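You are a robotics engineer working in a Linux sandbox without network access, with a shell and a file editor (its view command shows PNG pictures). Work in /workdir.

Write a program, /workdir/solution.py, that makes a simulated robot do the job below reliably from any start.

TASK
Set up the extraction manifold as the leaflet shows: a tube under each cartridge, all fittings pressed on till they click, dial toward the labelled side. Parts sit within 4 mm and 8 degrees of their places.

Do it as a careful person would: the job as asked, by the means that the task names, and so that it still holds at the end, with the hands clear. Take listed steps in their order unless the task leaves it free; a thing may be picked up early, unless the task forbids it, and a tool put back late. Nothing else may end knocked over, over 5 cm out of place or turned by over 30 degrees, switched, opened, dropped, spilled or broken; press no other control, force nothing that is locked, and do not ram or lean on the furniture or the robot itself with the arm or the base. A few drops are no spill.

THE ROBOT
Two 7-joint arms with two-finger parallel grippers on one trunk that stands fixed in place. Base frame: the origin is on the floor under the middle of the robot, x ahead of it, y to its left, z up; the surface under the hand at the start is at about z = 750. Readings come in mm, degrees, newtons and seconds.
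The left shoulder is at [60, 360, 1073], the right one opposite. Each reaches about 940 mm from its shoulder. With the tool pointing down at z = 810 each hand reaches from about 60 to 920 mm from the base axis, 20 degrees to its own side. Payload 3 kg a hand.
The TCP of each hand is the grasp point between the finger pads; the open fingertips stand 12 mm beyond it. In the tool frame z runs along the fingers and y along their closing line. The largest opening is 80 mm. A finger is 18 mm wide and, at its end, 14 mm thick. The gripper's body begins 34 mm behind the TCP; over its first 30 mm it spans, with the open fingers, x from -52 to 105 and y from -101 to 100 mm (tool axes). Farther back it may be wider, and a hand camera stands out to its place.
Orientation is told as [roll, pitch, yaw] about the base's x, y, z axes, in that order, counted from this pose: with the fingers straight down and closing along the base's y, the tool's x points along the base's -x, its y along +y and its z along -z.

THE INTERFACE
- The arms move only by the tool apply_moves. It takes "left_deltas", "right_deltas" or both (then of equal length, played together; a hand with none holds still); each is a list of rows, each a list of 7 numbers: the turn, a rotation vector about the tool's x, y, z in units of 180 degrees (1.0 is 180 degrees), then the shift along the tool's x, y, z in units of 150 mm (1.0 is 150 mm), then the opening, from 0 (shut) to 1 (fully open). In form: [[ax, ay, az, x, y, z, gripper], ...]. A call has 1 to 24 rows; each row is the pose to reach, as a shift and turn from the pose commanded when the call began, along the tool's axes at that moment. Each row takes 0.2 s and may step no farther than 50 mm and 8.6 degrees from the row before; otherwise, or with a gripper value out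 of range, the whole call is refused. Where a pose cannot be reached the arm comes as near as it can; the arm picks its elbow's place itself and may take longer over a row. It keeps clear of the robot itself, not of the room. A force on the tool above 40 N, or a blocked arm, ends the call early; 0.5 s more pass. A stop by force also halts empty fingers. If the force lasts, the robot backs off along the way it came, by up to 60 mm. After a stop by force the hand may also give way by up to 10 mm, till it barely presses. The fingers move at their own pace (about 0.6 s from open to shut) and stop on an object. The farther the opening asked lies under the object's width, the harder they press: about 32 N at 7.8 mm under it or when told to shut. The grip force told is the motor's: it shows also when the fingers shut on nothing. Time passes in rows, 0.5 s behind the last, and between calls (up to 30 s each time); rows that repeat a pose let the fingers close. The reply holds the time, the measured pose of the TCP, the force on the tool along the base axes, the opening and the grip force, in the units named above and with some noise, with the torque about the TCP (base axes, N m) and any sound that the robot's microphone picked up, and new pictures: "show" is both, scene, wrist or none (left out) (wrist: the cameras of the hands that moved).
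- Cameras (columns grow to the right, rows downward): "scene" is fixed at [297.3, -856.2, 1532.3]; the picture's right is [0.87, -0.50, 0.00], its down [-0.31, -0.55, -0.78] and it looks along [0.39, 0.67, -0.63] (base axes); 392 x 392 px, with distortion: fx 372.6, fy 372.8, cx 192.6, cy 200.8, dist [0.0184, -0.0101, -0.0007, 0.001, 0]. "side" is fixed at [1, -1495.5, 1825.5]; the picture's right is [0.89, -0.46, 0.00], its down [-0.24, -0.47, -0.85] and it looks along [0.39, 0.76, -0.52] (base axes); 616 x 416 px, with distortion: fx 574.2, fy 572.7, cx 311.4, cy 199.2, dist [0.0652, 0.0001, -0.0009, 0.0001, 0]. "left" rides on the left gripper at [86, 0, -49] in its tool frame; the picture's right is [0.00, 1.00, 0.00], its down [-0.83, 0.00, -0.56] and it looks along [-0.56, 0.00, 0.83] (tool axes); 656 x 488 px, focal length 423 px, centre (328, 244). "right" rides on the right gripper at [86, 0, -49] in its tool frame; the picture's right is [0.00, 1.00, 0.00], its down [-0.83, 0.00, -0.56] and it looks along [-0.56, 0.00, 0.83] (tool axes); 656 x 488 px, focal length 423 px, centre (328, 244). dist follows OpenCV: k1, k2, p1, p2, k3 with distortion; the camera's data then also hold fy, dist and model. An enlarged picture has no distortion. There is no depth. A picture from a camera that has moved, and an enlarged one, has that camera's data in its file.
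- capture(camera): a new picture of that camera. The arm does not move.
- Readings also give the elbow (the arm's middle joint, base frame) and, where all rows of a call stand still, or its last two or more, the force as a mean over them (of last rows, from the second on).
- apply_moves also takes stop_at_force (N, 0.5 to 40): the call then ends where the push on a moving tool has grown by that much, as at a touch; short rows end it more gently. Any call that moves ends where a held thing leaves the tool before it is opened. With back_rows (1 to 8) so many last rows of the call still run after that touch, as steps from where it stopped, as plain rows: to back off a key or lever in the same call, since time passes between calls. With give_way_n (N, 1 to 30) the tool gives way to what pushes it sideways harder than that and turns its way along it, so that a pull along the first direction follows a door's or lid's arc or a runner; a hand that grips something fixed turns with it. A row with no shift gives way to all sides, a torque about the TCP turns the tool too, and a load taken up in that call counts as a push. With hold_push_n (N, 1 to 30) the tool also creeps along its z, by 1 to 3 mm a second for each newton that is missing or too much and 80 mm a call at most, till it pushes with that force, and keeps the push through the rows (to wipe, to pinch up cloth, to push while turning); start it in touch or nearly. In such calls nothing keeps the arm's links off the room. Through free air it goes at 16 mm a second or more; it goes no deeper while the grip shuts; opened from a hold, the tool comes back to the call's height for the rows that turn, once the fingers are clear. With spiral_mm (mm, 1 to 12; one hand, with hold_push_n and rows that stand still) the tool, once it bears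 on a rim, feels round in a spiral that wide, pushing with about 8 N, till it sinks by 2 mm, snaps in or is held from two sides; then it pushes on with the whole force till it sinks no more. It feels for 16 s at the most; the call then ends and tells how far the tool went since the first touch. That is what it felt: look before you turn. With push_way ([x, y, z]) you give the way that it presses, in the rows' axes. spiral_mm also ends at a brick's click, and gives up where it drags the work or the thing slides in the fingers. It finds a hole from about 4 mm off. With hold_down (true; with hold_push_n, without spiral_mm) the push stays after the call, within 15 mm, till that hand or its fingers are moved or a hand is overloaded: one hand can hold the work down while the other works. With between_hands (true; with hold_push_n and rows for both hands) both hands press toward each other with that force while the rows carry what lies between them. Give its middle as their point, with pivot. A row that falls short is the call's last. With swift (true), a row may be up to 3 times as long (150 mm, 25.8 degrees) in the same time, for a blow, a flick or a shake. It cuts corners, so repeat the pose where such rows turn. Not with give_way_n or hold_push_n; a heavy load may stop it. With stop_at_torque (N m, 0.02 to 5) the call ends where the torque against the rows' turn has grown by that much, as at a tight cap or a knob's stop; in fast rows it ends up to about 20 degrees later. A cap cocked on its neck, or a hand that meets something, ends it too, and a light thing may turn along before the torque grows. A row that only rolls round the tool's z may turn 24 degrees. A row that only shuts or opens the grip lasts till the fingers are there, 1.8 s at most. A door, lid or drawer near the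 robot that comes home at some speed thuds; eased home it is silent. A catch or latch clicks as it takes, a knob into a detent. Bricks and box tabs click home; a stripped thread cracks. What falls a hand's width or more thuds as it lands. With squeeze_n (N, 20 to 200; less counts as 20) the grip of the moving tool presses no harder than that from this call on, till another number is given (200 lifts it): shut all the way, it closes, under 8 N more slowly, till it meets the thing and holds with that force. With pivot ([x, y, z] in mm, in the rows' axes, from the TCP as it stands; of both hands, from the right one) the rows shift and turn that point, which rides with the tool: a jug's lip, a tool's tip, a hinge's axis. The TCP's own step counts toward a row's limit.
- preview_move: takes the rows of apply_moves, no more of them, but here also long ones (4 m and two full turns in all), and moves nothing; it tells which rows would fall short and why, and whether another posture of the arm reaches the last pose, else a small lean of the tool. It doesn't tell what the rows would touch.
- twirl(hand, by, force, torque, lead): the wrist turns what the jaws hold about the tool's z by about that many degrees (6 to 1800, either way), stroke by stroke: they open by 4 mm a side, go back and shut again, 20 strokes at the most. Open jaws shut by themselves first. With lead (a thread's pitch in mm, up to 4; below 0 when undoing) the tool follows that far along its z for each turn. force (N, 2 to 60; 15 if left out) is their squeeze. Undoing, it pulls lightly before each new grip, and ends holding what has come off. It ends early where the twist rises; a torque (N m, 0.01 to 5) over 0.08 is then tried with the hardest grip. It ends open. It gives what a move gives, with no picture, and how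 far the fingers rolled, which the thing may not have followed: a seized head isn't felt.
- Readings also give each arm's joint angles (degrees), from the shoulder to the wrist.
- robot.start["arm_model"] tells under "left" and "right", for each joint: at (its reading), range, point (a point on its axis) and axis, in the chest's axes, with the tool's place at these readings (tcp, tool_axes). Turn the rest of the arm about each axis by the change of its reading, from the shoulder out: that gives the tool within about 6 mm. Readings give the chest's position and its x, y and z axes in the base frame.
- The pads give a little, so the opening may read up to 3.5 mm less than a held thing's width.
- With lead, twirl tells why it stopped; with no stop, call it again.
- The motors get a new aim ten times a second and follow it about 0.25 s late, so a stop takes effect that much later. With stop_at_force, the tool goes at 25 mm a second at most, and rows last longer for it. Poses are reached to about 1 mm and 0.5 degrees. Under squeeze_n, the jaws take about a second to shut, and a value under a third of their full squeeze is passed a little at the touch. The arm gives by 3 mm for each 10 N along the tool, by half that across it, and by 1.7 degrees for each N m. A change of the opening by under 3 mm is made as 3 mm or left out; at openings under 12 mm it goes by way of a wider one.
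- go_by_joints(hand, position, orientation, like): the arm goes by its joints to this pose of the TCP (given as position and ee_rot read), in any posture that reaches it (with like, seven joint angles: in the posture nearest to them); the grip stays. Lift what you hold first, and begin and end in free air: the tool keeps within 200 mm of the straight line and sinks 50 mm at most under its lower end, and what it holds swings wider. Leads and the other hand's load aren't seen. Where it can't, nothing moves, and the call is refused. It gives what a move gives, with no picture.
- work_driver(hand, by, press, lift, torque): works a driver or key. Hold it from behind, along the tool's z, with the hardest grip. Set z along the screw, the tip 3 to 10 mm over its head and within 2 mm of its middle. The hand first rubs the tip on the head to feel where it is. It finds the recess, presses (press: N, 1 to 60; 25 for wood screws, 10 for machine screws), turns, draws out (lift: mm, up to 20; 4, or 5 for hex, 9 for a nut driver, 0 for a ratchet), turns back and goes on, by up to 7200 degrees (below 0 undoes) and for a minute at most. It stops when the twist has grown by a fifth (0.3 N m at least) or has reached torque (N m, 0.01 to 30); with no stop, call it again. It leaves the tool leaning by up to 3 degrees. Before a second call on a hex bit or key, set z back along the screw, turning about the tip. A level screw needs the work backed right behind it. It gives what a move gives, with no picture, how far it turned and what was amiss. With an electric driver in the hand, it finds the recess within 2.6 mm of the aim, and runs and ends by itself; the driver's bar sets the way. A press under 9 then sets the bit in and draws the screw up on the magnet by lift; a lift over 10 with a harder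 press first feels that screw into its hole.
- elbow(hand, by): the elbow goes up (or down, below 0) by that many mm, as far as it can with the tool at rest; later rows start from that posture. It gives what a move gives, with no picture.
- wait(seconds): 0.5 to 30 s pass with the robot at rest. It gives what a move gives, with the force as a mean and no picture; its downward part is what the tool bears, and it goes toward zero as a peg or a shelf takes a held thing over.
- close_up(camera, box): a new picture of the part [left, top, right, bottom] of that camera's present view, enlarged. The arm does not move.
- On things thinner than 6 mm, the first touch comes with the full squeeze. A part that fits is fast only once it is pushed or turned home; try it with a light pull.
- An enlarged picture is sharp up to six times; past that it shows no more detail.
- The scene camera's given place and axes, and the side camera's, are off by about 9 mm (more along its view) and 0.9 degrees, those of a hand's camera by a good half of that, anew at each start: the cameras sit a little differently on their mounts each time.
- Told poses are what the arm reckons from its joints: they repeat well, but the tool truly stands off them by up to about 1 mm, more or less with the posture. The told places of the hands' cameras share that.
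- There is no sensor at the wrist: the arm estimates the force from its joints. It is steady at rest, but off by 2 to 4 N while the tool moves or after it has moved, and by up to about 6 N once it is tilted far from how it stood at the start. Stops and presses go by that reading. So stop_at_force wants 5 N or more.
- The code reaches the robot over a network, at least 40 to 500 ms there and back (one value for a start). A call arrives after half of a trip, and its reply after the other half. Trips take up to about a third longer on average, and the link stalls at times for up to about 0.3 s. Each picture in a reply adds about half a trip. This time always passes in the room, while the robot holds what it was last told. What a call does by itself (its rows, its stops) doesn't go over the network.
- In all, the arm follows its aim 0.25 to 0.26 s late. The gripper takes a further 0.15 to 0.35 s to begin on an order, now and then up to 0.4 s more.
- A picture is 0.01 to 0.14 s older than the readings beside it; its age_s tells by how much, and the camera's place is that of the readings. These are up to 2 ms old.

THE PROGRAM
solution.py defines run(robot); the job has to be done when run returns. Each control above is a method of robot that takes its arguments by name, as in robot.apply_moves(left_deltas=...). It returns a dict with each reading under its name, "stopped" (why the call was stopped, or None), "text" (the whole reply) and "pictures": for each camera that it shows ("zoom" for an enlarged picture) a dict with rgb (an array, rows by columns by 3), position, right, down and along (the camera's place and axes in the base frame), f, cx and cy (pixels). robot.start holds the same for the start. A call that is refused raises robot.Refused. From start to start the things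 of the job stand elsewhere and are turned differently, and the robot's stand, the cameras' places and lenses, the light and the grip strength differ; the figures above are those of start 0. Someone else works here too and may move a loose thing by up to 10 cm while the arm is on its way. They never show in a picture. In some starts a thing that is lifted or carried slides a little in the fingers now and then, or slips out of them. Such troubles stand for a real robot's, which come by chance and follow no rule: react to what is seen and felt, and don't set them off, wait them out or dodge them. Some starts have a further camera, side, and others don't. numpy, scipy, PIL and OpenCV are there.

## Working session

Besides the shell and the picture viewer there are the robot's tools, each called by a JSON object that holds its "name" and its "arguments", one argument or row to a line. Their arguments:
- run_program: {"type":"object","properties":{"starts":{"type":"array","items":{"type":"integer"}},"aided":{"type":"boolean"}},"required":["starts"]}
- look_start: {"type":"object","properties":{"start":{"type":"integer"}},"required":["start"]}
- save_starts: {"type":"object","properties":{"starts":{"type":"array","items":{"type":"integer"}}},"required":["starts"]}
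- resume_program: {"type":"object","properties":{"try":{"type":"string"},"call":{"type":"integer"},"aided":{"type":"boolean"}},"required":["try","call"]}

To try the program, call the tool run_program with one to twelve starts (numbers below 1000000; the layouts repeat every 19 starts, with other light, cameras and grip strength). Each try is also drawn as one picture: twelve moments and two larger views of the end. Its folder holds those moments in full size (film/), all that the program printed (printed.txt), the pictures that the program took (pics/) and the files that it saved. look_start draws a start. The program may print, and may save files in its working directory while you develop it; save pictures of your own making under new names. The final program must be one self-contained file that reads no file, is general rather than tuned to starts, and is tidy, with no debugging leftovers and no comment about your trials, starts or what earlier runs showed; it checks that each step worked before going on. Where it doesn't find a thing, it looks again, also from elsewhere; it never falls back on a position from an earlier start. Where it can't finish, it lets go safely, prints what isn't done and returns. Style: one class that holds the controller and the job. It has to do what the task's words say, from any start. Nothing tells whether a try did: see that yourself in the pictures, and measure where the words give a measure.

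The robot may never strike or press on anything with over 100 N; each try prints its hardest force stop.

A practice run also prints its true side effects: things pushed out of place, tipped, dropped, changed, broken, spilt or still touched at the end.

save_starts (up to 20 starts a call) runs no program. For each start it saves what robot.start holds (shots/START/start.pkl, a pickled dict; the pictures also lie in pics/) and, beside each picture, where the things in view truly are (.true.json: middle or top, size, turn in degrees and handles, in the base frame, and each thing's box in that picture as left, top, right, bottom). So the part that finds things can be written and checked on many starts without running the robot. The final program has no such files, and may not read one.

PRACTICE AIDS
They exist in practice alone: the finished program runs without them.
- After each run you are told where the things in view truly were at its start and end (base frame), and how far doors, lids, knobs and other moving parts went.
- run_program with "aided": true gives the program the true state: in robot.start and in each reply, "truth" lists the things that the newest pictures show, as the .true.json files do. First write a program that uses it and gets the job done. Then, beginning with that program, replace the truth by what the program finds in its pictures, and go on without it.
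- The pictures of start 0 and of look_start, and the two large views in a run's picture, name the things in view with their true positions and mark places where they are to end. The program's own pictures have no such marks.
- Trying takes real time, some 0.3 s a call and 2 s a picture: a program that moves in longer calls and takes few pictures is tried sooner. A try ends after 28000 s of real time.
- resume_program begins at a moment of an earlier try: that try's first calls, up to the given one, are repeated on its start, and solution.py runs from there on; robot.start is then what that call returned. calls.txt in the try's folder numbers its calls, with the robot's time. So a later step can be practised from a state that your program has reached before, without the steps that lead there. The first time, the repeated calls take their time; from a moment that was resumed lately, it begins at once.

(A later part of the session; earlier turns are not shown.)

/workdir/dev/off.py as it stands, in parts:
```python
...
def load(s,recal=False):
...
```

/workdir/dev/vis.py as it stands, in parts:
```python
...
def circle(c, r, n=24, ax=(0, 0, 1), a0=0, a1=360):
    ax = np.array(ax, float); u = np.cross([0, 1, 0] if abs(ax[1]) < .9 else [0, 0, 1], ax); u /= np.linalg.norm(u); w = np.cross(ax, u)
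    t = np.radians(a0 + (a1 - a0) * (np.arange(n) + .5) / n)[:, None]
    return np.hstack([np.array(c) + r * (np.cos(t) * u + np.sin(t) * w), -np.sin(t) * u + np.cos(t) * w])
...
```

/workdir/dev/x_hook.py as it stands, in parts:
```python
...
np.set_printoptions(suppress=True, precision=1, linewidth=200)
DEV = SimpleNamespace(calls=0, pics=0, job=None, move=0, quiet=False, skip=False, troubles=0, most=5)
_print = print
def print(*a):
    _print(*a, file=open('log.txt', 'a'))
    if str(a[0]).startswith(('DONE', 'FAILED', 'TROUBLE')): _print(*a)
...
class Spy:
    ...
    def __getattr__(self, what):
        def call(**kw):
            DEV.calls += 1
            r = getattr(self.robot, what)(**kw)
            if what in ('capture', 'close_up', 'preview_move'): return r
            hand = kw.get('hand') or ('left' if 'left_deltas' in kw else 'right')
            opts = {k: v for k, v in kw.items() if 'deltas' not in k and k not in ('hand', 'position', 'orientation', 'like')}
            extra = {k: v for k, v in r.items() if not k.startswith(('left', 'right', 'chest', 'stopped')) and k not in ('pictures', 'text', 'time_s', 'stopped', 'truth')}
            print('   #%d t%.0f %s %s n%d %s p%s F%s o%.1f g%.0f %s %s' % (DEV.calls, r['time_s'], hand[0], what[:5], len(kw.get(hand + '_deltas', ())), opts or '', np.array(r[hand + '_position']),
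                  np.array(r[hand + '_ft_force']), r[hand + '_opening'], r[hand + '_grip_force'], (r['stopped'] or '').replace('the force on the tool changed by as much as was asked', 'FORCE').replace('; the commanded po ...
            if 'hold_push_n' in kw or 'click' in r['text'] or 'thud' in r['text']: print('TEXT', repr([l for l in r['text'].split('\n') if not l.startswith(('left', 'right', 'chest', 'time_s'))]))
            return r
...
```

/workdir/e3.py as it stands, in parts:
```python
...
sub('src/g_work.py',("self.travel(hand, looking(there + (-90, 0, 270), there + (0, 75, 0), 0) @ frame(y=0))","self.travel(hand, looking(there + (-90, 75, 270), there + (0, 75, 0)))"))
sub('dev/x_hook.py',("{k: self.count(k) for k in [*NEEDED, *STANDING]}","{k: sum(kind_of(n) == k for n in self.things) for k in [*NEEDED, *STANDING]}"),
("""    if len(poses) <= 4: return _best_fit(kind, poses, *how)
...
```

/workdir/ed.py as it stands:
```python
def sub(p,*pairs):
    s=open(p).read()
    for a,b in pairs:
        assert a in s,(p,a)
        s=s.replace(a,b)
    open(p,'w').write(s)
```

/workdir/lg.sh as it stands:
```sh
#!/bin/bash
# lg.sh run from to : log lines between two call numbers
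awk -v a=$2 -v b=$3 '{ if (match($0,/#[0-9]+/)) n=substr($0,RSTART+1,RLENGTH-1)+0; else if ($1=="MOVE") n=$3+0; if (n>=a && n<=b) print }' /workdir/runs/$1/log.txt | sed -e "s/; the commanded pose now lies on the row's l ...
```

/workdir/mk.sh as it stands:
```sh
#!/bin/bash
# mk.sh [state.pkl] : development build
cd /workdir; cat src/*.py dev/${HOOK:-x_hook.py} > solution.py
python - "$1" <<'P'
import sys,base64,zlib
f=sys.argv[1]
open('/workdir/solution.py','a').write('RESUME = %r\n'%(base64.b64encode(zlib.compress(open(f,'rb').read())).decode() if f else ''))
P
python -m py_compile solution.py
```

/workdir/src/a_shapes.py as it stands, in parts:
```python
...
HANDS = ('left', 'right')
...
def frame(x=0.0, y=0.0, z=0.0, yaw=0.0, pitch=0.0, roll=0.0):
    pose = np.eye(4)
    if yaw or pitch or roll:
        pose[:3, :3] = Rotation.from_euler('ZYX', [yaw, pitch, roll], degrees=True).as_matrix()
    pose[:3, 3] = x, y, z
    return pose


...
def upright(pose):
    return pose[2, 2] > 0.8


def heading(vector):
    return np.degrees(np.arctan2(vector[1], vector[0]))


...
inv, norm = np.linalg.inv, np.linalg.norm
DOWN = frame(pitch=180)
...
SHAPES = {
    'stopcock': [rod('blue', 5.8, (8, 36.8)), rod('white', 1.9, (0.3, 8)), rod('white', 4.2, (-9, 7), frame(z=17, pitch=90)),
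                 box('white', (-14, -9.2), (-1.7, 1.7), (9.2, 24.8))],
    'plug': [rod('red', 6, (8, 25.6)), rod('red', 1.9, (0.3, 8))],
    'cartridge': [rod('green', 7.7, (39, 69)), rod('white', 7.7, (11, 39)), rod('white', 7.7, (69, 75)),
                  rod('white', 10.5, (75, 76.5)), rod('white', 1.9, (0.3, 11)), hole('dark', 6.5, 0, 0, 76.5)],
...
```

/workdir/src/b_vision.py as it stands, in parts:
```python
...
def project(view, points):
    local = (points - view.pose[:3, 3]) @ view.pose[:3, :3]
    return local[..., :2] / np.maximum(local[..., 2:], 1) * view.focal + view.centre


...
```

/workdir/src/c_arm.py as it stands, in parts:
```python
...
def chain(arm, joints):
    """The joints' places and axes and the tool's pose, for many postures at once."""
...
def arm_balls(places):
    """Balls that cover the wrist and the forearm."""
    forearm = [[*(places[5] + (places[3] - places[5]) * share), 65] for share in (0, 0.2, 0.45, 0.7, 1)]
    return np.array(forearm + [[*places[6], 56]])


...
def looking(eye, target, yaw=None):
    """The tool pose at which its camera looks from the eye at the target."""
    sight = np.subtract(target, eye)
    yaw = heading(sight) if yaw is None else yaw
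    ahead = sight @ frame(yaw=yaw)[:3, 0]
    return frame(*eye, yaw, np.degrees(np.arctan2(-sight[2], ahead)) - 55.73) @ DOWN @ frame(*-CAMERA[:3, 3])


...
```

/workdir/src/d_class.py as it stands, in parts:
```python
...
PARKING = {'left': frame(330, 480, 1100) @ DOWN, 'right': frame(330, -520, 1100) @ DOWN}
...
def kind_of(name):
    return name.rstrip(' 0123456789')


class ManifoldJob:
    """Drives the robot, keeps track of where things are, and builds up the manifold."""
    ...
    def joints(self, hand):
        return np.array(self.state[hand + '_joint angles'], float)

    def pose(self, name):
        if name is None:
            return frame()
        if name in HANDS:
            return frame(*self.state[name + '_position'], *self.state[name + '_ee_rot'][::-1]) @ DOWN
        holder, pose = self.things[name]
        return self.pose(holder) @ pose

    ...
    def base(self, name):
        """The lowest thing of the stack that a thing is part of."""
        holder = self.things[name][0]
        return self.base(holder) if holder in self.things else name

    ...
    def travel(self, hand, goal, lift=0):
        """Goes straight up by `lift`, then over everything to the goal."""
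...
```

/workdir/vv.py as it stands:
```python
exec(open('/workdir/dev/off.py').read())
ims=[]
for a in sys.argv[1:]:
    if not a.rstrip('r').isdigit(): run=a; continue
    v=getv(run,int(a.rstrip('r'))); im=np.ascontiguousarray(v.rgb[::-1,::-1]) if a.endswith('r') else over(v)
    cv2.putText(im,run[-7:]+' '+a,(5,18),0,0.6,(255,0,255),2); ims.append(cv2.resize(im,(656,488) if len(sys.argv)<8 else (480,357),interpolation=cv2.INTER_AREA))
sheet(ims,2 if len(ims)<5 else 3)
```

```bash
cd /workdir && python - <<'E'
from ed import sub
sub('dev/x_hook.py',("""print('   #%d t%.0f %s %s n%d %s p%s F%s o%.1f g%.0f %s %s' % (""","""if DEV.watch and what == 'go_by_joints' or DEV.watch > 1:
                Image.fromarray(self.robot.close_up(camera='scene', box=[96, 96, 330, 330])['pictures']['zoom']['rgb']).save('w%03d.jpg' % DEV.calls)
            if what == 'go_by_joints': print('      joints', np.array(r[hand + '_joint angles']), 'asked', np.array(kw['like']))
            if abs(r[hand + '_ft_force'][2]) > 3.9: extra['T'] = r[hand + '_torque']
            print('   #%d t%.0f %s %s n%d %s p%s F%s o%.1f g%.0f %s %s' % ("""),
("troubles=0, most=5)","troubles=0, most=5, watch=0)"))
E
./mk.sh runs/019_start106/state0314.pkl; sed -i 's/most=5, watch=0/most=0, watch=2/' solution.py; grep -n "^31[0-6]" runs/019_start106/calls.txt | cut -c1-150; sed -n 1,3p runs/019_start106/calls.txt | cut -c1-200; grep -n "^32[2-7]" runs/019_start106/calls.txt | cut -c1-300
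```

```text
310:310 516.7 s apply_moves
311:311 517.5 s apply_moves
312:312 518.7 s apply_moves
313:313 520.1 s apply_moves
314:314 520.3 s close_up
315:315 522.0 s apply_moves
316:316 525.4 s go_by_joints
1 2.1 s apply_moves
2 2.2 s capture
3 2.4 s capture
322:322 532.6 s apply_moves
323:323 536.1 s go_by_joints
324:324 538.2 s go_by_joints
325:325 540.4 s go_by_joints
326:326 541.2 s apply_moves
327:327 541.3 s close_up
```

{"name": "resume_program", "arguments": {
  "try": "019_start106",
  "call": 314
}}

```text
start 106: the program ran to its end; ended at 605 s after 94 calls; force stops 0; side effects: none; picture: runs/020_start106/film.png
truly, at the start (base frame, mm): glass manifold tank middle [618.0, -150.0, 811.0], turned -91.0 degrees; white tube carrier middle [531.0, -450.0, 805.0], turned -90.0 degrees; white manifold lid middle [645.0, -451.0, 775.0], turned -90.0 degrees; amber test tube middle [646.0, 244.0, 804.0], turned -90.0 degrees; amber test tube middle [646.0, 202.0, 804.0], turned -90.0 degrees; amber test tube middle [646.0, 160.0, 804.0], turned -90.0 degrees; amber test tube middle [646.0, 118.0, 804.0], turned -90.0 degrees; amber test tube middle [646.0, 76.0, 804.0], turned -90.0 degrees; blue stopcock middle [445.0, 190.0, 755.0], turned -44.0 degrees; green sorbent cartridge middle [617.0, 324.0, 759.0], turned -25.0 degrees; blue stopcock middle [434.0, 8.0, 755.0], turned 113.0 degrees; green sorbent cartridge middle [556.0, 297.0, 759.0], turned 135.0 degrees; blue stopcock middle [467.0, -155.0, 755.0], turned -173.0 degrees; green sorbent cartridge middle [580.0, 160.0, 792.0], turned -90.0 degrees; blue stopcock middle [529.0, -48.0, 755.0], turned 69.0 degrees; green sorbent cartridge middle [580.0, 118.0, 792.0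], turned -90.0 degrees
truly, at the end (base frame, mm): glass manifold tank middle [617.0, -147.0, 811.0], turned -92.0 degrees; white tube carrier middle [615.0, -156.0, 809.0], turned -92.0 degrees; white manifold lid middle [617.0, -158.0, 885.0], turned -92.0 degrees; amber test tube middle [614.0, -208.0, 812.0], turned -109.0 degrees; amber test tube middle [615.0, -181.0, 812.0], turned -122.0 degrees; amber test tube middle [616.0, -132.0, 812.0], turned -61.0 degrees; amber test tube middle [616.0, -103.0, 812.0], turned -64.0 degrees; amber test tube middle [617.0, -76.0, 812.0], turned -96.0 degrees; blue stopcock middle [445.0, 190.0, 755.0], turned -44.0 degrees; green sorbent cartridge middle [617.0, 324.0, 759.0], turned -25.0 degrees; blue stopcock middle [434.0, 8.0, 755.0], turned 113.0 degrees; green sorbent cartridge middle [556.0, 297.0, 759.0], turned 135.0 degrees; blue stopcock middle [511.0, -186.0, 755.0], turned -161.0 degrees; green sorbent cartridge middle [580.0, 160.0, 792.0], turned -90.0 degrees; blue stopcock middle [431.0, 76.0, 755.0], turned -157.0 degrees; green sorbent cartridge middle [580.0, 118.0, 792.0], turned -90.0 degrees
TROUBLE step 8 call 369 the stopcock is not where it should be
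FAILED step 8 KeyboardInterrupt('too many')
```

```bash
cd /workdir && python - <<'E'
from ed import sub
sub('dev/x_hook.py',("""            DEV.calls += 1
            r = getattr(self.robot, what)(**kw)
""","""            try: r = getattr(self.robot, what)(**kw)
            except self.Refused as e:
                print('      refused', what, str(e)[:100], np.array(kw.get('like', 0))); raise
            DEV.calls += 1
"""))
E
./lg.sh 020_start106 314 370 | cut -c1-150 | grep -v "fit v\| n[0-9]* p\| {F"; cat runs/020_start106/printed.txt | tail -3; python - <<'E'
import glob
from PIL import Image
fs=sorted(glob.glob('/workdir/runs/020_start106/w*.jpg'))
print([f[-7:-4] for f in fs])
E
```

```text
MOVE call 314 t520 step 7: stopcock 5 right 178/51>9/-39 to rack [0. 0. 5.] cost 2.0 
 #315 t522 r n2 sw p[ 614.5 -158.3 951.2] F[-0.6 -0.3 -0.2] o21.6 g0 
 joints [ 38.8 2.6 10.4 159.2 -113.6 42. -21.7] asked [ 45.6 2.5 3.5 159.1 -113.2 41.6 -22. ]
 #322 t534 r n4 sw p[ 414.2 -110.7 850.5] F[-1.2 -0.5 1.6] o10.8 g41 
 joints [ 54.2 21.9 -4.5 134.9 -14.3 8.3 -33.3] asked [ 56. 21.9 -6. 135.1 -12.9 8.1 -34.4]
 joints [ 62.2 29.4 -8.3 125.7 41.3 -7.1 -41.2] asked [ 62.9 29.4 -9. 125.9 40.5 -7. -40.2]
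 joints [ 77.4 38.1 -19.8 116.6 99.3 -19.3 -48.7] asked [ 71.5 37. -13.5 116.9 95.4 -22.3 -47.1]
MOVE call 329 t543 step 7: stopcock 5 right 8/-39>89/42 to rack [ -80.7 -112.4 6. ] cost 1.6 
 #330 t546 r n3 sw p[501.2 32.9 852.9] F[-0.5 0.5 0.3] o10.8 g41 
 joints [ 67.5 35.4 -12. 115.8 65.9 2.2 -41.7] asked [ 69. 35.8 -13.6 115.3 69.2 2.9 -44.3]
 joints [ 61.5 33.9 -7.9 114.8 35.8 25.5 -36.1] asked [ 63. 34. -9.5 114.7 37.6 26.1 -37.3]
 joints [ 50.1 30.3 -0.7 113.7 -26. 72.8 -23.4] asked [ 50.8 30.4 -1.4 113.7 -25.7 72.7 -23.5]
MOVE call 342 t559 step 7: stopcock 5 right 88/51>11/-39 to rack [0. 0. 5.] cost 1.2 
 #343 t562 r n6 sw p[434.2 6. 803. ] F[-2.7 0.4 3.2] o21.6 g0 
 #348 t569 r n5 sw p[432. -41.3 875.5] F[-2.3 1. 1.9] o10.4 g41 
 joints [ 60.7 32.1 -6.2 112.4 35.8 32.6 -39.6] asked [ 63.2 32.3 -8.9 112.2 37.9 33.1 -40.7]
 joints [ 65.5 32.8 -9.6 114.8 66.7 5.3 -46.9] asked [ 67.8 33.1 -12. 114.4 69.6 6.3 -48.6]
 joints [ 72.4 33.6 -15. 116.4 102.1 -21.3 -57. ] asked [ 74.8 34.1 -17.8 116.4 103.5 -20. -57.7]
MOVE call 355 t576 step 7: stopcock 5 right 11/-39>111/-45 to lid [ 0. 81. 20.] cost 1.2 
 #356 t580 r n10 sw p[ 503. 32.4 1152.2] F[-0.7 -0.8 0.1] o10.4 g41 
 joints [ 10. 12.4 3.8 96.6 44.9 80.2 -108.5] asked [ 8.8 12.5 5.2 96.5 44.4 80.1 -108.3]
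MOVE call 365 t597 step 8: stopcock 3 right 97/51>12/-39 to rack [0. 0. 5.] cost 1.3 
 #366 t599 r n3 sw p[ 624.9 -87.5 1003.3] F[ 1.5 0.7 -1.4] o21.6 g0 
 joints [ 46.5 13.5 1.9 114.8 -36.2 91. -36.1] asked [ 50.3 13.3 -2.1 115.1 -35.6 90.3 -36.6]
TROUBLE step 8 call 369 the stopcock is not where it should be
FAILED step 8 KeyboardInterrupt('too many') 
TROUBLE step 8 call 369 the stopcock is not where it should be
FAILED step 8 KeyboardInterrupt('too many') 
['315', '316', '317', '319', '320', '321', '322', '324', '326', '327', '328', '330', '333', '334', '335', '336', '338', '339', '340', '341', '343', '345', '346', '347', '348', '350', '352', '353', '354', '356', '357', '358', '360', '362', '363', '364', '366', '367', '368']
```

```bash
cd /workdir && python - <<'E'
import glob,cv2,numpy as np
from PIL import Image
ims=[]
for n in (315,316,321,324,327,335,336,343,347,350,354,357,364,366,367):
    im=np.array(Image.open(f'/workdir/runs/020_start106/w{n}.jpg')); cv2.putText(im,str(n),(5,20),0,.7,(255,0,255),2); ims.append(cv2.resize(im,(340,340)))
Image.fromarray(np.vstack([np.hstack(ims[i:i+5]) for i in (0,5,10)])).save('v.png')
E
```

```text
(no output)
```

View /workdir/v.png

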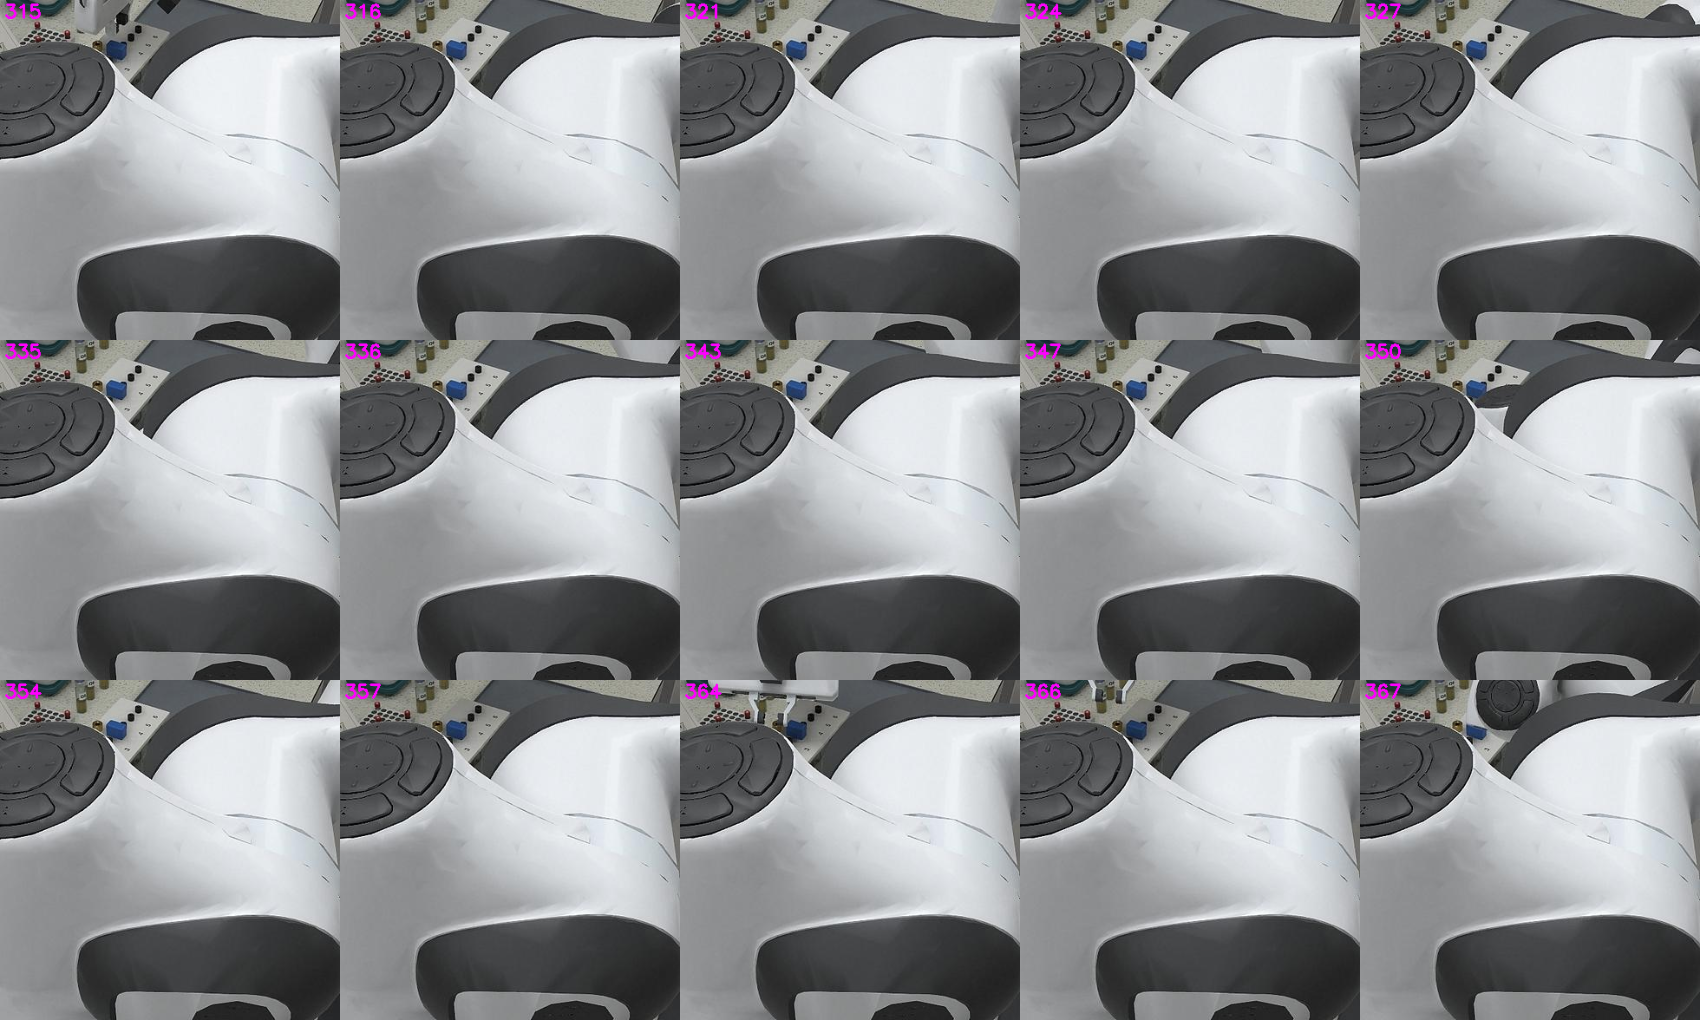

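```bash
cd /workdir && export OMP_NUM_THREADS=1 && cat > dev/x_arm.py <<'E'

def run(robot):
    import pickle
    job = ManifoldJob(robot); out = []
    for L, R in (((500, 150, 1000, -90, 45), (450, -330, 1000, 0, 0)), ((450, 330, 1000, 0, 0), (500, -150, 1000, 90, 45))):
        pass
    def snap(hand):
        p = robot.capture(camera=hand)['pictures'][hand]
        out.append((p, {k: v for k, v in job.state.items() if k != 'pictures'}, job.arms))
    job.working = 'right'
    job.travel('right', frame(560, -250, 950) @ DOWN)
    for eye in ((480, 150, 1180), (750, 100, 1180)):
        job.travel('left', looking(eye, (500, -250, 1130))); snap('left')
    job.travel('left', PARKING['left']); job.travel('right', PARKING['right'])
    job.travel('left', frame(560, 250, 950) @ DOWN)
    for eye in ((480, -150, 1180), (750, -100, 1180)):
        job.travel('right', looking(eye, (500, 250, 1130))); snap('right')
    pickle.dump(out, open('arm.pkl', 'wb'))
E
python - <<'E'
exec(open('/workdir/dev/off.py').read())
st=pickle.load(open('shots/0/start.pkl','rb')); job=ManifoldJob(SimpleNamespace(start=st))
for h in HANDS:
    p,a,t=chain(job.arms[h],job.joints(h)[None]); print(h,'\n',np.c_[p[0],a[0]])
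ims=[]
for cam in ('side','scene'):
    P=st['pictures'][cam]; sc=3 if cam=='side' else 2.2
    v=SimpleNamespace(pose=frame(*P['position']),focal=P['f']*sc,centre=np.array([P['cx'],P['cy']])*sc); v.pose[:3,:3]=np.c_[P['right'],P['down'],P['along']]
    im=cv2.resize(np.array(P['rgb']),None,fx=sc,fy=sc,interpolation=cv2.INTER_CUBIC)
    for h in HANDS:
        p,a,t=chain(job.arms[h],job.joints(h)[None])
        for b in np.vstack([arm_balls(p[0])]):
            u=project(v,b[:3]); r=b[3]*v.focal/((b[:3]-v.pose[:3,3])@v.pose[:3,2]); cv2.circle(im,tuple(u.astype(int).tolist()),int(r),(255,0,255),1)
        u=project(v,np.array([p[0][5],p[0][5]+130*a[0][5]])); cv2.arrowedLine(im,*[tuple(x.astype(int).tolist()) for x in u],(255,0,0),2)
    ims.append(im)
Image.fromarray(np.hstack([ims[0][:860,400:1300],ims[1][:860]])).save('v.png')
E
```

```text
left 
 [[  60.07  359.99 1072.9     0.      0.     -1.  ]
 [  60.07  359.99 1072.9     0.23    0.97    0.  ]
 [  -3.41  374.63 1382.12    0.2    -0.05   -0.98]
 [  72.44  346.98 1398.99    0.34    0.94    0.02]
 [ 424.85  223.54 1277.29   -0.82    0.28    0.5 ]
 [ 424.85  223.54 1277.29    0.32    0.95    0.  ]
 [ 508.14  195.   1170.32   -0.     -0.      1.  ]]
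right 
 [[  59.93 -360.01 1072.9     0.      0.      1.  ]
 [  59.93 -360.01 1072.9    -0.15    0.99    0.  ]
 [ -22.52 -372.7  1377.67   -0.26   -0.04    0.96]
 [  53.53 -348.9  1399.21   -0.29    0.96   -0.04]
 [ 420.45 -241.8  1308.78    0.87    0.25   -0.43]
 [ 420.45 -241.8  1308.78   -0.27    0.96   -0.  ]
 [ 504.76 -218.25 1201.38   -0.     -0.     -1.  ]]
```

View /workdir/v.png

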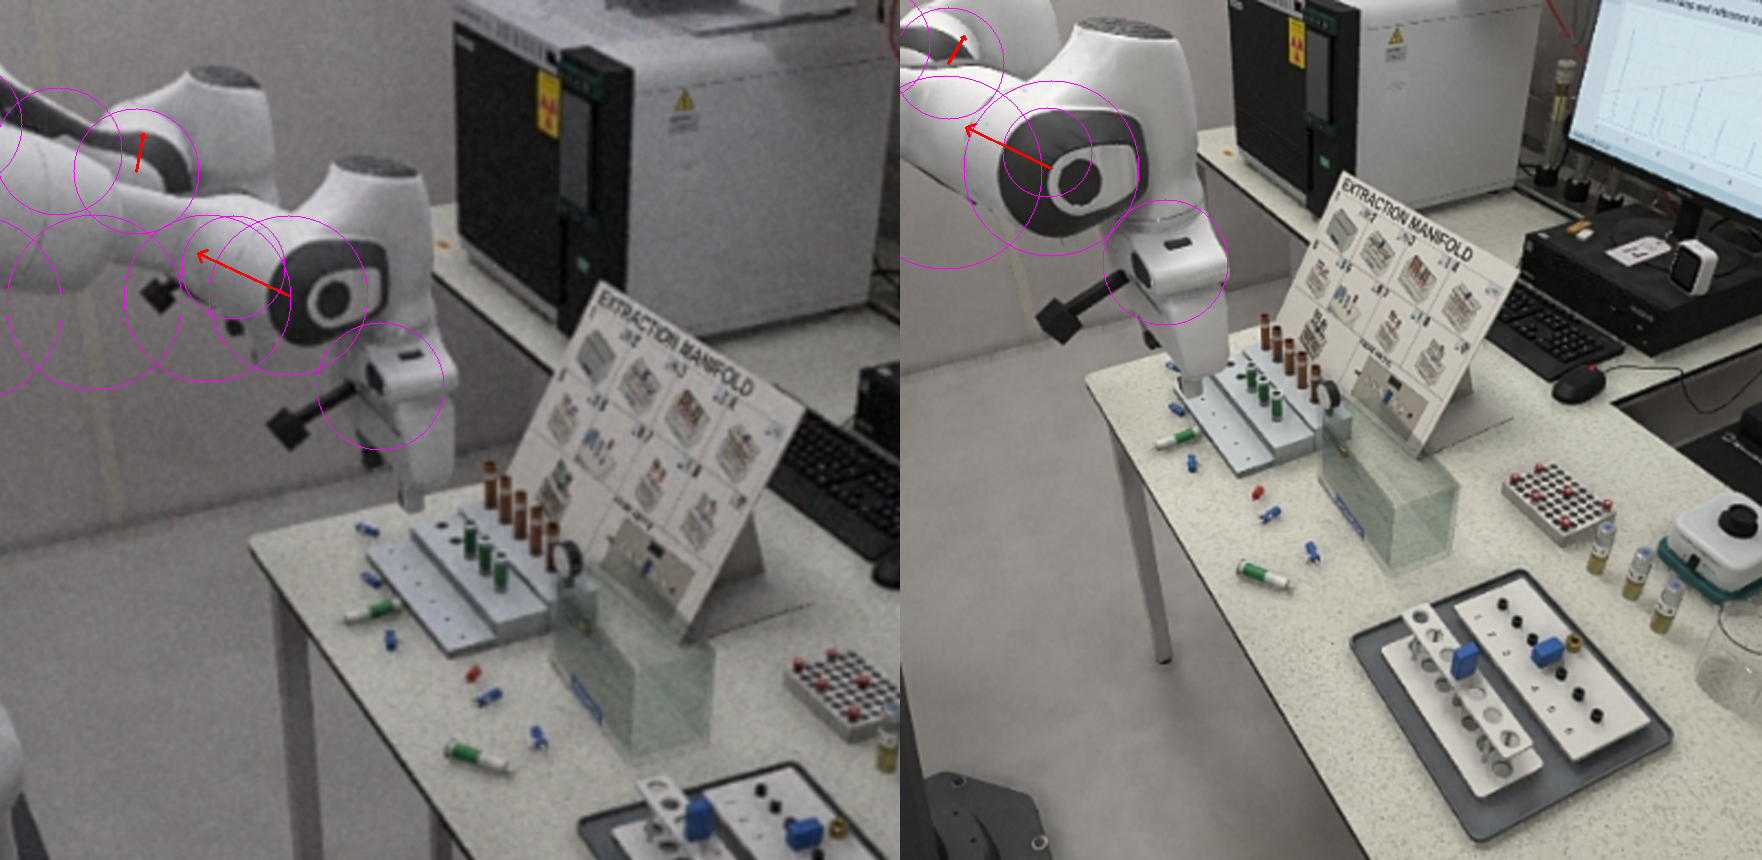

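```bash
cd /workdir && f(){ echo "== $1"; ./lg.sh 019_start$1 $2 $3 | cut -c1-135; }; f 100 16 26; f 101 146 154; f 114 28 36; f 114 66 73; f 109 16 35; python vv.py 019_start100 20 019_start101 150 019_start114 32 69 019_start109 35
```

```text
== 100
 #16 t31 l n13 sw p[ 330.7 480. 1101. ] F[ 1.1 -1. 1.1] o80.0 g0 
 found {'tube': 5, 'cartridge': 5, 'stopcock': 5, 'plug': 1, 'gauge': 1, 'rack': 1, 'tank': 1, 'lid': 1, 'carrier': 1}
MOVE call 16 t31 step 0: plug 1 left -57/-20>113/-20 to rack [ -73.5 -195.5 6. ] cost 4.8 
 #17 t35 r n10 sw p[ 329.8 -520.2 1100.9] F[ 1.1 0.9 -0.9] o80.0 g0 
 #18 t36 l n2 sw p[ 330.9 480. 1101.5] F[-0.9 -0.8 1.6] o41.0 g0 
 #19 t40 l go_by n0 p[520. 16.6 821.1] F[-0.7 -0.1 1.1] o41.0 g0 
 #20 t40 l n1 p[520. 16.4 821.6] F[ 0.6 -0.7 1. ] o41.0 g0 
 fit v21 plug 0.84 d[-0.5 -1. 0.1] r[ 0.5 -0. 2. ]
 #22 t42 l n3 p[525.5 5.3 789. ] F[-1.4 -1.8 2.2] o41.0 g0 
 #23 t44 l n5 {F10} p[531.7 -2.1 765.4] F[-1.3 -0.9 0.9] o41.0 g0 
 #24 t45 l n1 p[531. -2.5 765.2] F[-0.2 0.6 1.5] o18.8 g32 
 #25 t46 l n1 p[531.4 -2.2 765.2] F[-1.5 -0.4 0.9] o40.8 g0 
 #26 t48 l n4 p[518.8 15.1 821.7] F[-0.6 -1.9 0.3] o40.8 g0 
TROUBLE step 0 call 26 the plug was missed
== 101
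 #146 t209 l n2 sw p[ 328.7 479.1 1101. ] F[-0.2 -0.1 -0.8] o21.6 g0 
 #147 t212 l go_by n0 p[380.8 -45.3 802.6] F[-0.6 -2. 0.9] o21.6 g0 
 #148 t213 l n1 p[381.1 -45.5 804. ] F[-1.7 -1.7 -0.4] o21.6 g0 
 fit v149 stopcock 0.77 d[-0.9 -1.1 -0. ] r[-1. -0.7 -0.3]
 #150 t214 l n3 p[401.2 -27.7 780.6] F[-3.1 -2. 0.7] o21.6 g0 
 #151 t216 l n5 {F10} p[415.5 -17.3 765.7] F[-2.1 -2. 0.7] o21.6 g0 
 #152 t217 l n1 p[415.5 -17.3 765.7] F[-2.2 -2. 0.7] o0.0 g27 
 #153 t218 l n1 p[415.5 -17.3 765.7] F[-2.1 -2. 0.5] o22.0 g0 
 #154 t219 l n3 p[380.2 -45.5 802.7] F[-2.5 -1.1 1. ] o22.0 g0 
TROUBLE step 7 call 154 the stopcock was missed
== 114
 #28 t48 r n3 sw p[586.5 -58.7 883.3] F[-0.6 -0.3 -2.6] o22.5 g0 
 #29 t51 r go_by n0 p[ 655.2 -122.9 883. ] F[ 0.6 -1.1 -1.5] o22.5 g0 
 #30 t52 r n2 p[ 655.1 -122.6 823.2] F[-0.9 -0.1 0.2] o22.5 g0 
 fit v31 stopcock 0.86 d[ 0.2 -0.5 0.1] r[-5.1 -1.3 -0.2]
 #32 t53 r n3 p[ 654.9 -123.6 788.4] F[-1.1 -0.1 -0.1] o22.5 g0 
 #33 t55 r n5 {F10} p[ 655.3 -123.2 763.1] F[-1.1 -1.4 -0.1] o22.5 g0 
 #34 t56 r n1 p[ 655.3 -123.3 763.2] F[-1. -1.5 -0.7] o0.0 g21 
 #35 t58 r n1 p[ 655.3 -123.2 763.2] F[-0.9 -1.5 -0.6] o22.1 g0 
 #36 t59 r n4 p[ 655.3 -122.6 823.1] F[-0.1 -1.8 -1.9] o22.1 g0 
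TROUBLE step 0 call 36 the stopcock was missed
== 114
MOVE call 66 t110 step 0: stopcock 5 right 18/-20>58/-21 to rack [-91.9 251. 6. ] cost 3.5 
 #67 t115 r n17 sw p[ 637.7 -219.5 821.8] F[ 1. -2.2 -0.8] o41.1 g0 
 fit v68 stopcock 0.87 d[-0.4 -1.4 0.1] r[-2. -2.9 -0.5]
 #69 t117 r n3 p[ 648.4 -218.8 788.8] F[ 0.3 -1.6 -1.2] o41.1 g0 
 #70 t118 r n5 {F10} p[ 656.7 -214.6 766. ] F[-0.5 -1.5 0.5] o41.1 g0 
 #71 t120 r n1 p[ 656.8 -214.4 766. ] F[-1.1 -1.8 -0.4] o0.0 g17 
 #72 t121 r n1 p[ 656.8 -214.4 766. ] F[-1.1 -1.8 -0.5] o40.6 g0 
 #73 t122 r n3 p[ 637.7 -221. 821.7] F[-1.4 -2.6 -0.1] o40.6 g0 
TROUBLE step 0 call 73 the stopcock was missed
== 109
 #16 t37 l n13 sw p[ 328.1 480. 1098.6] F[ 0.1 -0.9 -0.5] o79.9 g0 
 found {'tube': 5, 'cartridge': 5, 'stopcock': 5, 'plug': 1, 'gauge': 1, 'rack': 1, 'tank': 1, 'lid': 1, 'carrier': 1}
MOVE call 16 t37 step 0: stopcock 1 right 89/40>-30/40 to rack [-60.7 -11.4 6. ] cost 2.1 
 #17 t41 r n2 sw p[ 476.6 -280.5 951. ] F[ 0.3 0.2 -0.4] o22.1 g0 
 #18 t44 r go_by n0 p[651.5 -5.8 861.9] F[-0.8 0.2 0.2] o22.1 g0 
 #19 t46 r n2 p[651.8 -5.6 811.7] F[-2. 1.9 0.1] o22.1 g0 
 fit v20 stopcock 0.83 d[ 0.2 -0.3 0. ] r[-0. -4.9 -0.8]
 #21 t48 r n3 p[650.6 -28.3 785. ] F[-0.2 0.8 0.4] o22.1 g0 
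 #22 t50 r n5 {F10} p[649.8 -44. 765.9] F[-0.5 1.2 0.7] o22.1 g0 
 #23 t52 r n1 p[650. -44.9 765.6] F[-0.6 1. 0.5] o10.6 g39 
 #24 t54 r n6 sw p[650.2 -44. 900.5] F[ 0.6 -0.8 -0.7] o10.6 g39 
 #25 t58 r go_by n0 p[572.1 40. 900.6] F[1.2 1.5 0. ] o10.6 g39 
 #26 t59 r n4 p[572.1 41.5 784. ] F[-0.7 1.5 1.7] o10.6 g39 
 fit v27 stopcock 0.54 d[ 2.2 -0.7 3.2] r[-5. 0.9 0.6]
 fit v27 stopcock 0.65 d[ 0.1 0.4 -7.9] r[43.7 10.8 -8.8]
 fit v27 stopcock 0.55 d[ 1.8 -0.8 5.7] r[ 81.9 -54.4 -50.6]
MOVE call 27 t59 step 0: stopcock 1 right -30/41>89/42 to rack [-79.8 22.4 6. ] cost 1.1 
 #28 t64 r n3 sw p[571.6 41.3 807.4] F[0.1 1.1 1.3] o10.6 g39 
 #29 t67 r go_by n0 p[582.8 19.9 807.3] F[-0.5 0.6 -1.4] o10.6 g39 
 #30 t68 r n1 p[581.7 20.5 782.6] F[-0.6 0.9 -0.2] o10.6 g40 
 fit v31 stopcock 0.54 d[-0.6 -0.2 -0.1] r[ -0.3 162.8 -0.3]
 fit v31 stopcock 0.65 d[-0.2 -4.3 -9.8] r[-34.4 37.6 -12.1]
 fit v31 stopcock 0.59 d[-0.3 -2.4 1.9] r[-4.5 -0.5 1.1]
MOVE call 31 t68 step 0: stopcock 1 right 89/42>89/42 to rack [-80.1 22.4 6. ] cost 1.1 
 #32 t74 r n6 sw p[583. 20.7 781.5] F[-2. 0.7 1.3] o10.6 g38 
 fit v33 stopcock 0.52 d[0.4 0.6 0.8] r[ -0.3 -162.5 -0.3]
 fit v33 stopcock 0.68 d[0.5 1.3 8.6] r[21.3 -3.1 -1. ]
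 fit v33 stopcock 0.44 d[-0.2 -1. 4.8] r[ 1.4 51.3 20.8]
MOVE call 33 t74 step 0: stopcock 1 right 88/42>89/43 to rack [-79.9 22.4 6. ] cost 1.1 
 #34 t80 r n6 sw p[582. 20.1 782.8] F[-0.3 -1. 1. ] o10.6 g39 
 fit v35 stopcock 0.00 d[ 0.1 0. -0.6] r[-1.2 20. -0.4]
 fit v35 stopcock 0.61 d[ 0.1 1.2 -1.5] r[-9.7 36.9 -3.1]
 fit v35 stopcock 0.00 d[0. 0. 0.] r[-0. -0. -0.]
TROUBLE step 0 call 35 the stopcock is not seen in the jawsTraceback (most recent call last):
  File "/workdir/vv.py", line 5, in <module>
    v=getv(run,int(a.rstrip('r'))); im=np.ascontiguousarray(v.rgb[::-1,::-1]) if a.endswith('r') else over(v)
  File "<string>", line 47, in getv
FileNotFoundError: [Errno 2] No such file or directory: '/workdir/runs/019_start100/v020.pkl'
```

```bash
cd /workdir && python vv.py 019_start100 21 019_start101 149 019_start114 31 68 019_start109 27 27r 31 33 35r; for s in 101 114; do grep -B1 -A12 "was missed" runs/019_start$s/log.txt | grep -m3 "MOVE\|found" | cut -c1-120; done; grep "MOVE" runs/019_start114/log.txt | head -8 | cut -c1-120
```

```text
  found {'tube': 5, 'cartridge': 5, 'stopcock': 5, 'plug': 1, 'gauge': 1, 'rack': 1, 'tank': 1, 'lid': 1, 'carrier': 1}
MOVE call 170 t243 step 7: stopcock 3 left -128/51>-2/-39 to rack [0. 0. 5.] cost 1.7 
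  found {'tube': 5, 'cartridge': 5, 'stopcock': 5, 'plug': 1, 'gauge': 1, 'rack': 1, 'tank': 1, 'lid': 1, 'carrier': 1}
MOVE call 53 t90 step 0: plug 1 right 40/-20>130/-21 to rack [ -69.3 -147.9    6. ] cost 2.5 
  found {'tube': 5, 'cartridge': 5, 'stopcock': 5, 'plug': 1, 'gauge': 1, 'rack': 1, 'tank': 1, 'lid': 1, 'carrier': 1}
MOVE call 16 t26 step 0: stopcock 2 right -12/0>138/-0 to rack [-64.9 -28.5   6. ] cost 2.7 
MOVE call 27 t45 step 0: stopcock 5 right 17/-0>167/-0 to rack [-58.1 220.1   6. ] cost 2.1 
MOVE call 53 t90 step 0: plug 1 right 40/-20>130/-21 to rack [ -69.3 -147.9    6. ] cost 2.5 
MOVE call 66 t110 step 0: stopcock 5 right 18/-20>58/-21 to rack [-91.9 251.    6. ] cost 3.5 
MOVE call 92 t152 step 0: stopcock 5 right 13/0>163/-1 to rack [-58.6 218.4   6. ] cost 1.7 
MOVE call 101 t168 step 0: stopcock 5 right 163/-1>163/-0 to rack [-58.6 218.5   6. ] cost 1.6 
MOVE call 107 t176 step 0: tank right 86/-0>86/-0 to rack [  80.9 -187.5   -0. ] cost 0.1 
MOVE call 118 t196 step 0: carrier right -4/-0>-4/-0 to tank [0. 0. 8.] cost 0.1 
```

View /workdir/v.png

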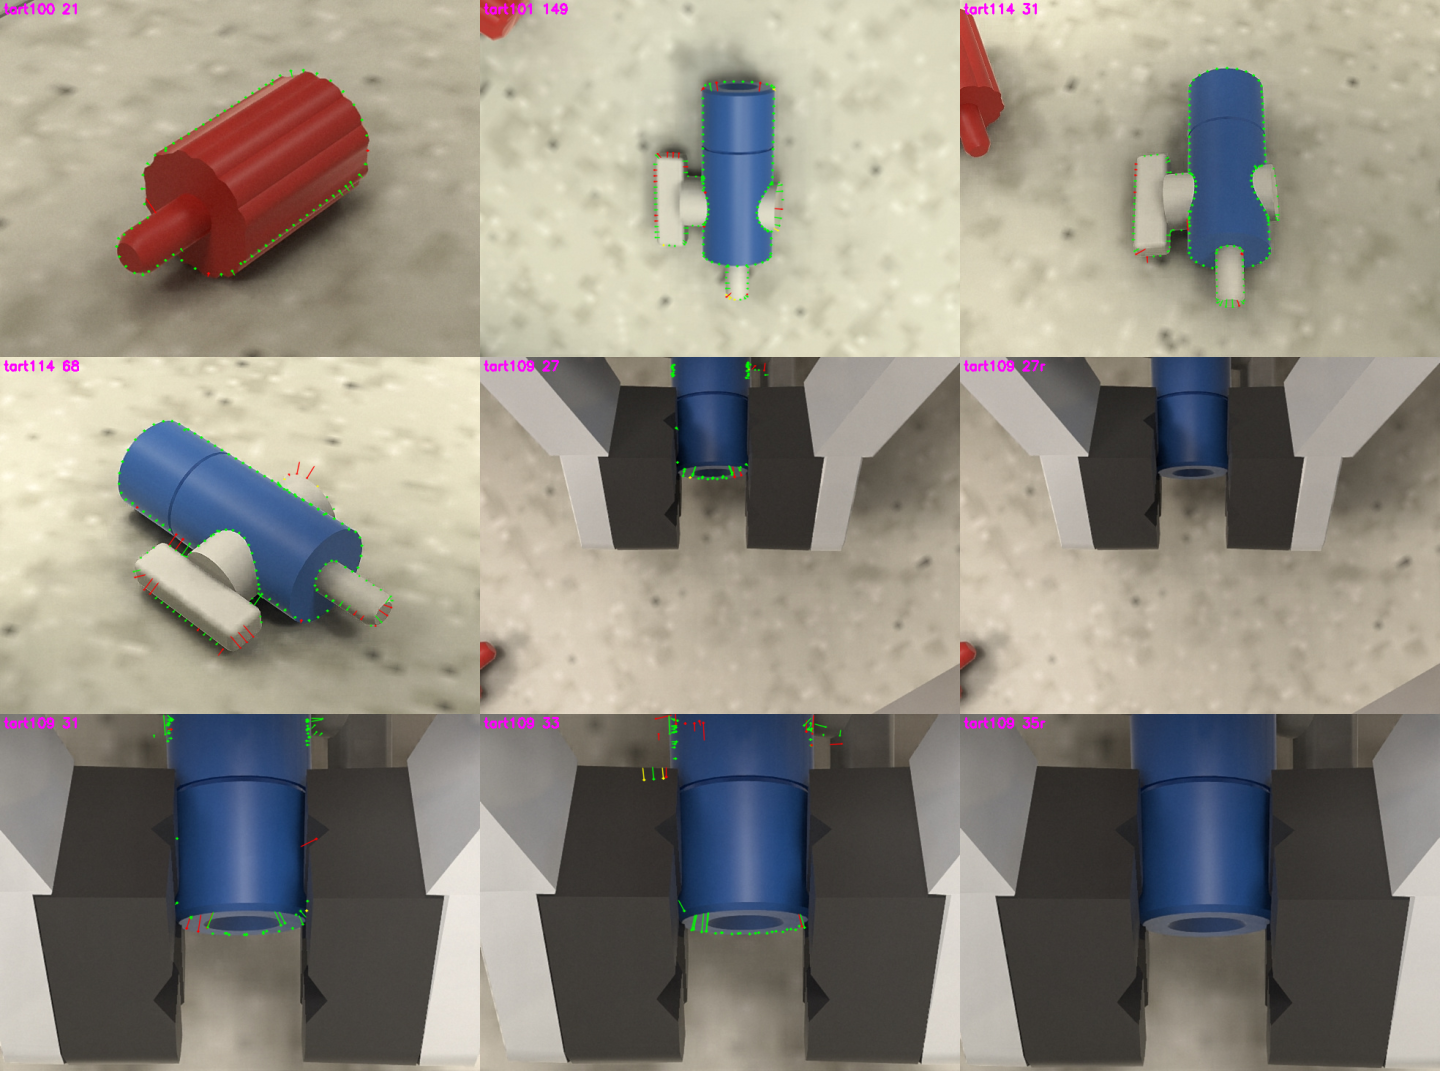

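```bash
cd /workdir && cat > t66.py <<'E'
exec(open('/workdir/dev/off.py').read())
# jumps of things between consecutive plan states, other than the moved one
for d in sorted(glob.glob('runs/'+sys.argv[1]+'*')):
    log=open(d+'/log.txt').read().split('\n'); tr=[(int(l.split()[4]),l) for l in log if l.startswith('TROUBLE')]
    S=[pickle.load(open(f,'rb')) for f in sorted(glob.glob(d+'/state*.pkl'))]
    def marks(st):
        j=ManifoldJob.__new__(ManifoldJob); vars(j).update(st); out=[]
        for n in j.things:
            if j.base(n) in j.things and j.things[j.base(n)][0] not in HANDS: out.append((n,(j.pose(n)@SHAPES[kind_of(n)][0][2])[:3,3],j.pose(n)))
        return out
    for c,l in tr:
        a=[s for s in S if s[0]<c]; b=[s for s in S if s[0]>c]
        if not a or not b: continue
        A,B=marks(a[-1][1]),marks(b[0][1])
        f=lambda X,Y:['%s(%.0f,%.0f,%.0f h%.0f)'%(n,*p,heading(P[:3,2]) if not upright(P) else heading(P[:3,0])) for n,p,P in X if min([norm(p-q) for m,q,_ in Y if kind_of(m)==kind_of(n)]+[999])>6]
        print(d[-3:],l[8:60],'|',*f(A,B)[:4],'->',*f(B,A)[:4])
E
python t66.py 019
```

```text
100 step 0 call 26 the plug was missed | ->
100 step 9 call 265 the right arm was stopped on its way | -> stopcock 5(439,188,756 h-178)
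100 step 15 call 489 the cartridge does not go in | cartridge 4(432,99,759 h130) -> cartridge 4(581,126,808 h15)
101 step 7 call 154 the stopcock was missed | stopcock 3(427,-8,756 h-142) -> stopcock 3(426,53,756 h-128)
102 step 15 call 400 the cartridge does not go in | cartridge 5(537,-31,761 h-167) -> cartridge 5(678,-24,808 h15)
102 step 18 call 500 the right arm was stopped on its wa | gauge 1(744,-64,829 h-1) -> gauge 1(811,-163,759 h117)
102 step 18 call 517 no gauge can be reached | gauge 1(744,-64,829 h-1) ->
102 step 18 call 531 no gauge is to be seen | gauge 1(811,-163,759 h117) -> gauge 1(804,-172,759 h98)
102 step 18 call 547 no gauge can be reached | -> gauge 1(811,-163,759 h117)
103 step 0 call 33 the cartridge does not go in | cartridge 4(622,-225,759 h-117) -> cartridge 4(591,-367,760 h-1)
103 step 0 call 42 the cartridge does not go in | cartridge 4(622,-225,759 h-117) -> cartridge 4(591,-367,760 h-1)
103 step 7 call 234 the stopcock is not where it should  | stopcock 1(583,-111,756 h-133) -> stopcock 1(573,-179,756 h-146)
103 step 15 call 547 the cartridge does not go in | cartridge 4(580,-21,760 h90) -> cartridge 4(591,-366,760 h1)
103 step 15 call 558 the cartridge does not go in | cartridge 4(580,-21,760 h90) -> cartridge 4(591,-366,760 h1)
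104 step 8 call 246 the stopcock does not go in | -> stopcock 1(531,-454,756 h36)
104 step 8 call 254 the stopcock does not go in | -> stopcock 1(531,-454,756 h36)
104 step 11 call 440 the cartridge is not where it shoul | ->
104 step 14 call 559 the cartridge does not go in | cartridge 4(497,-21,762 h144) -> cartridge 3(483,-415,759 h-1)
104 step 14 call 568 the cartridge does not go in | cartridge 4(497,-21,762 h144) -> cartridge 3(483,-415,759 h-1)
105 step 9 call 359 the stopcock is not where it should  | stopcock 2(546,-117,756 h70) -> stopcock 2(485,-130,756 h-148)
105 step 10 call 423 row 5 steps farther than a row can; | stopcock 1(482,133,756 h-51) -> stopcock 1(489,119,756 h-178)
106 step 0 call 78 the carrier does not go in | ->
106 step 0 call 121 the carrier does not go in | ->
106 step 2 call 181 the tube is not where it should be | ->
106 step 3 call 214 the tube is not where it should be | ->
106 step 3 call 248 the tube is not where it should be | tube 3(646,160,797 h0) -> tube 3(616,-132,805 h-2)
107 step 0 call 63 row 20 steps farther than a row can;  | stopcock 3(501,16,756 h163) -> stopcock 3(464,125,778 h-75)
107 step 0 call 132 the left arm was stopped on its way: | stopcock 5(467,-78,756 h-8) -> stopcock 5(382,-215,756 h109)
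107 step 1 call 178 no tube can be reached | carrier(482,-390,837 h-1) -> carrier(579,-117,841 h-4)
107 step 1 call 192 no tube can be reached | ->
107 step 1 call 206 no tube can be reached | ->
108 step 0 call 31 the right arm was stopped on its way: | -> stopcock 4(497,45,756 h179)
108 step 7 call 181 row 19 steps farther than a row can; | stopcock 4(497,45,756 h179) -> stopcock 4(482,42,756 h-8)
108 step 8 call 279 the stopcock is not where it should  | stopcock 3(484,-106,756 h-155) -> stopcock 3(547,-59,757 h-149)
108 step 12 call 478 row 8 steps farther than a row can; | plug 1(621,235,756 h1) -> plug 1(483,-118,756 h-92)
109 step 0 call 35 the stopcock is not seen in the jaws | -> stopcock 1(612,-264,756 h-164)
109 step 0 call 152 the cartridge does not go in | cartridge 5(583,-147,760 h-151) -> cartridge 5(730,203,808 h-30)
109 step 16 call 666 the cartridge is not where it shoul | -> cartridge 5(752,-179,972 h1)
109 step 16 call 715 the cartridge is not where it shoul | cartridge 5(752,-179,972 h1) ->
109 step 17 call 744 no cartridge is to be seen | cartridge 4(730,78,808 h-30) -> cartridge 4(738,-196,967 h-0)
114 step 0 call 36 the stopcock was missed | stopcock 5(643,-127,757 h17) -> stopcock 5(651,-224,757 h58)
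114 step 0 call 73 the stopcock was missed | stopcock 5(651,-224,757 h58) -> stopcock 5(626,-218,757 h13)
114 step 3 call 177 the left arm was stopped on its way: | ->
114 step 3 call 226 the tube does not go in | tube 3(797,68,797 h0) -> tube 3(798,25,797 h15)
114 step 15 call 717 the stopcock is not where it was | ->
115 step 10 call 328 the right arm was stopped on its wa | -> stopcock 1(591,-416,756 h-179)
115 step 10 call 358 the right arm was stopped on its wa | -> stopcock 1(589,-411,756 h-178)
115 step 10 call 390 the right arm was stopped on its wa | -> stopcock 1(589,-417,756 h178)
115 step 10 call 426 the right arm was stopped on its wa | -> stopcock 1(590,-415,756 h177)
```

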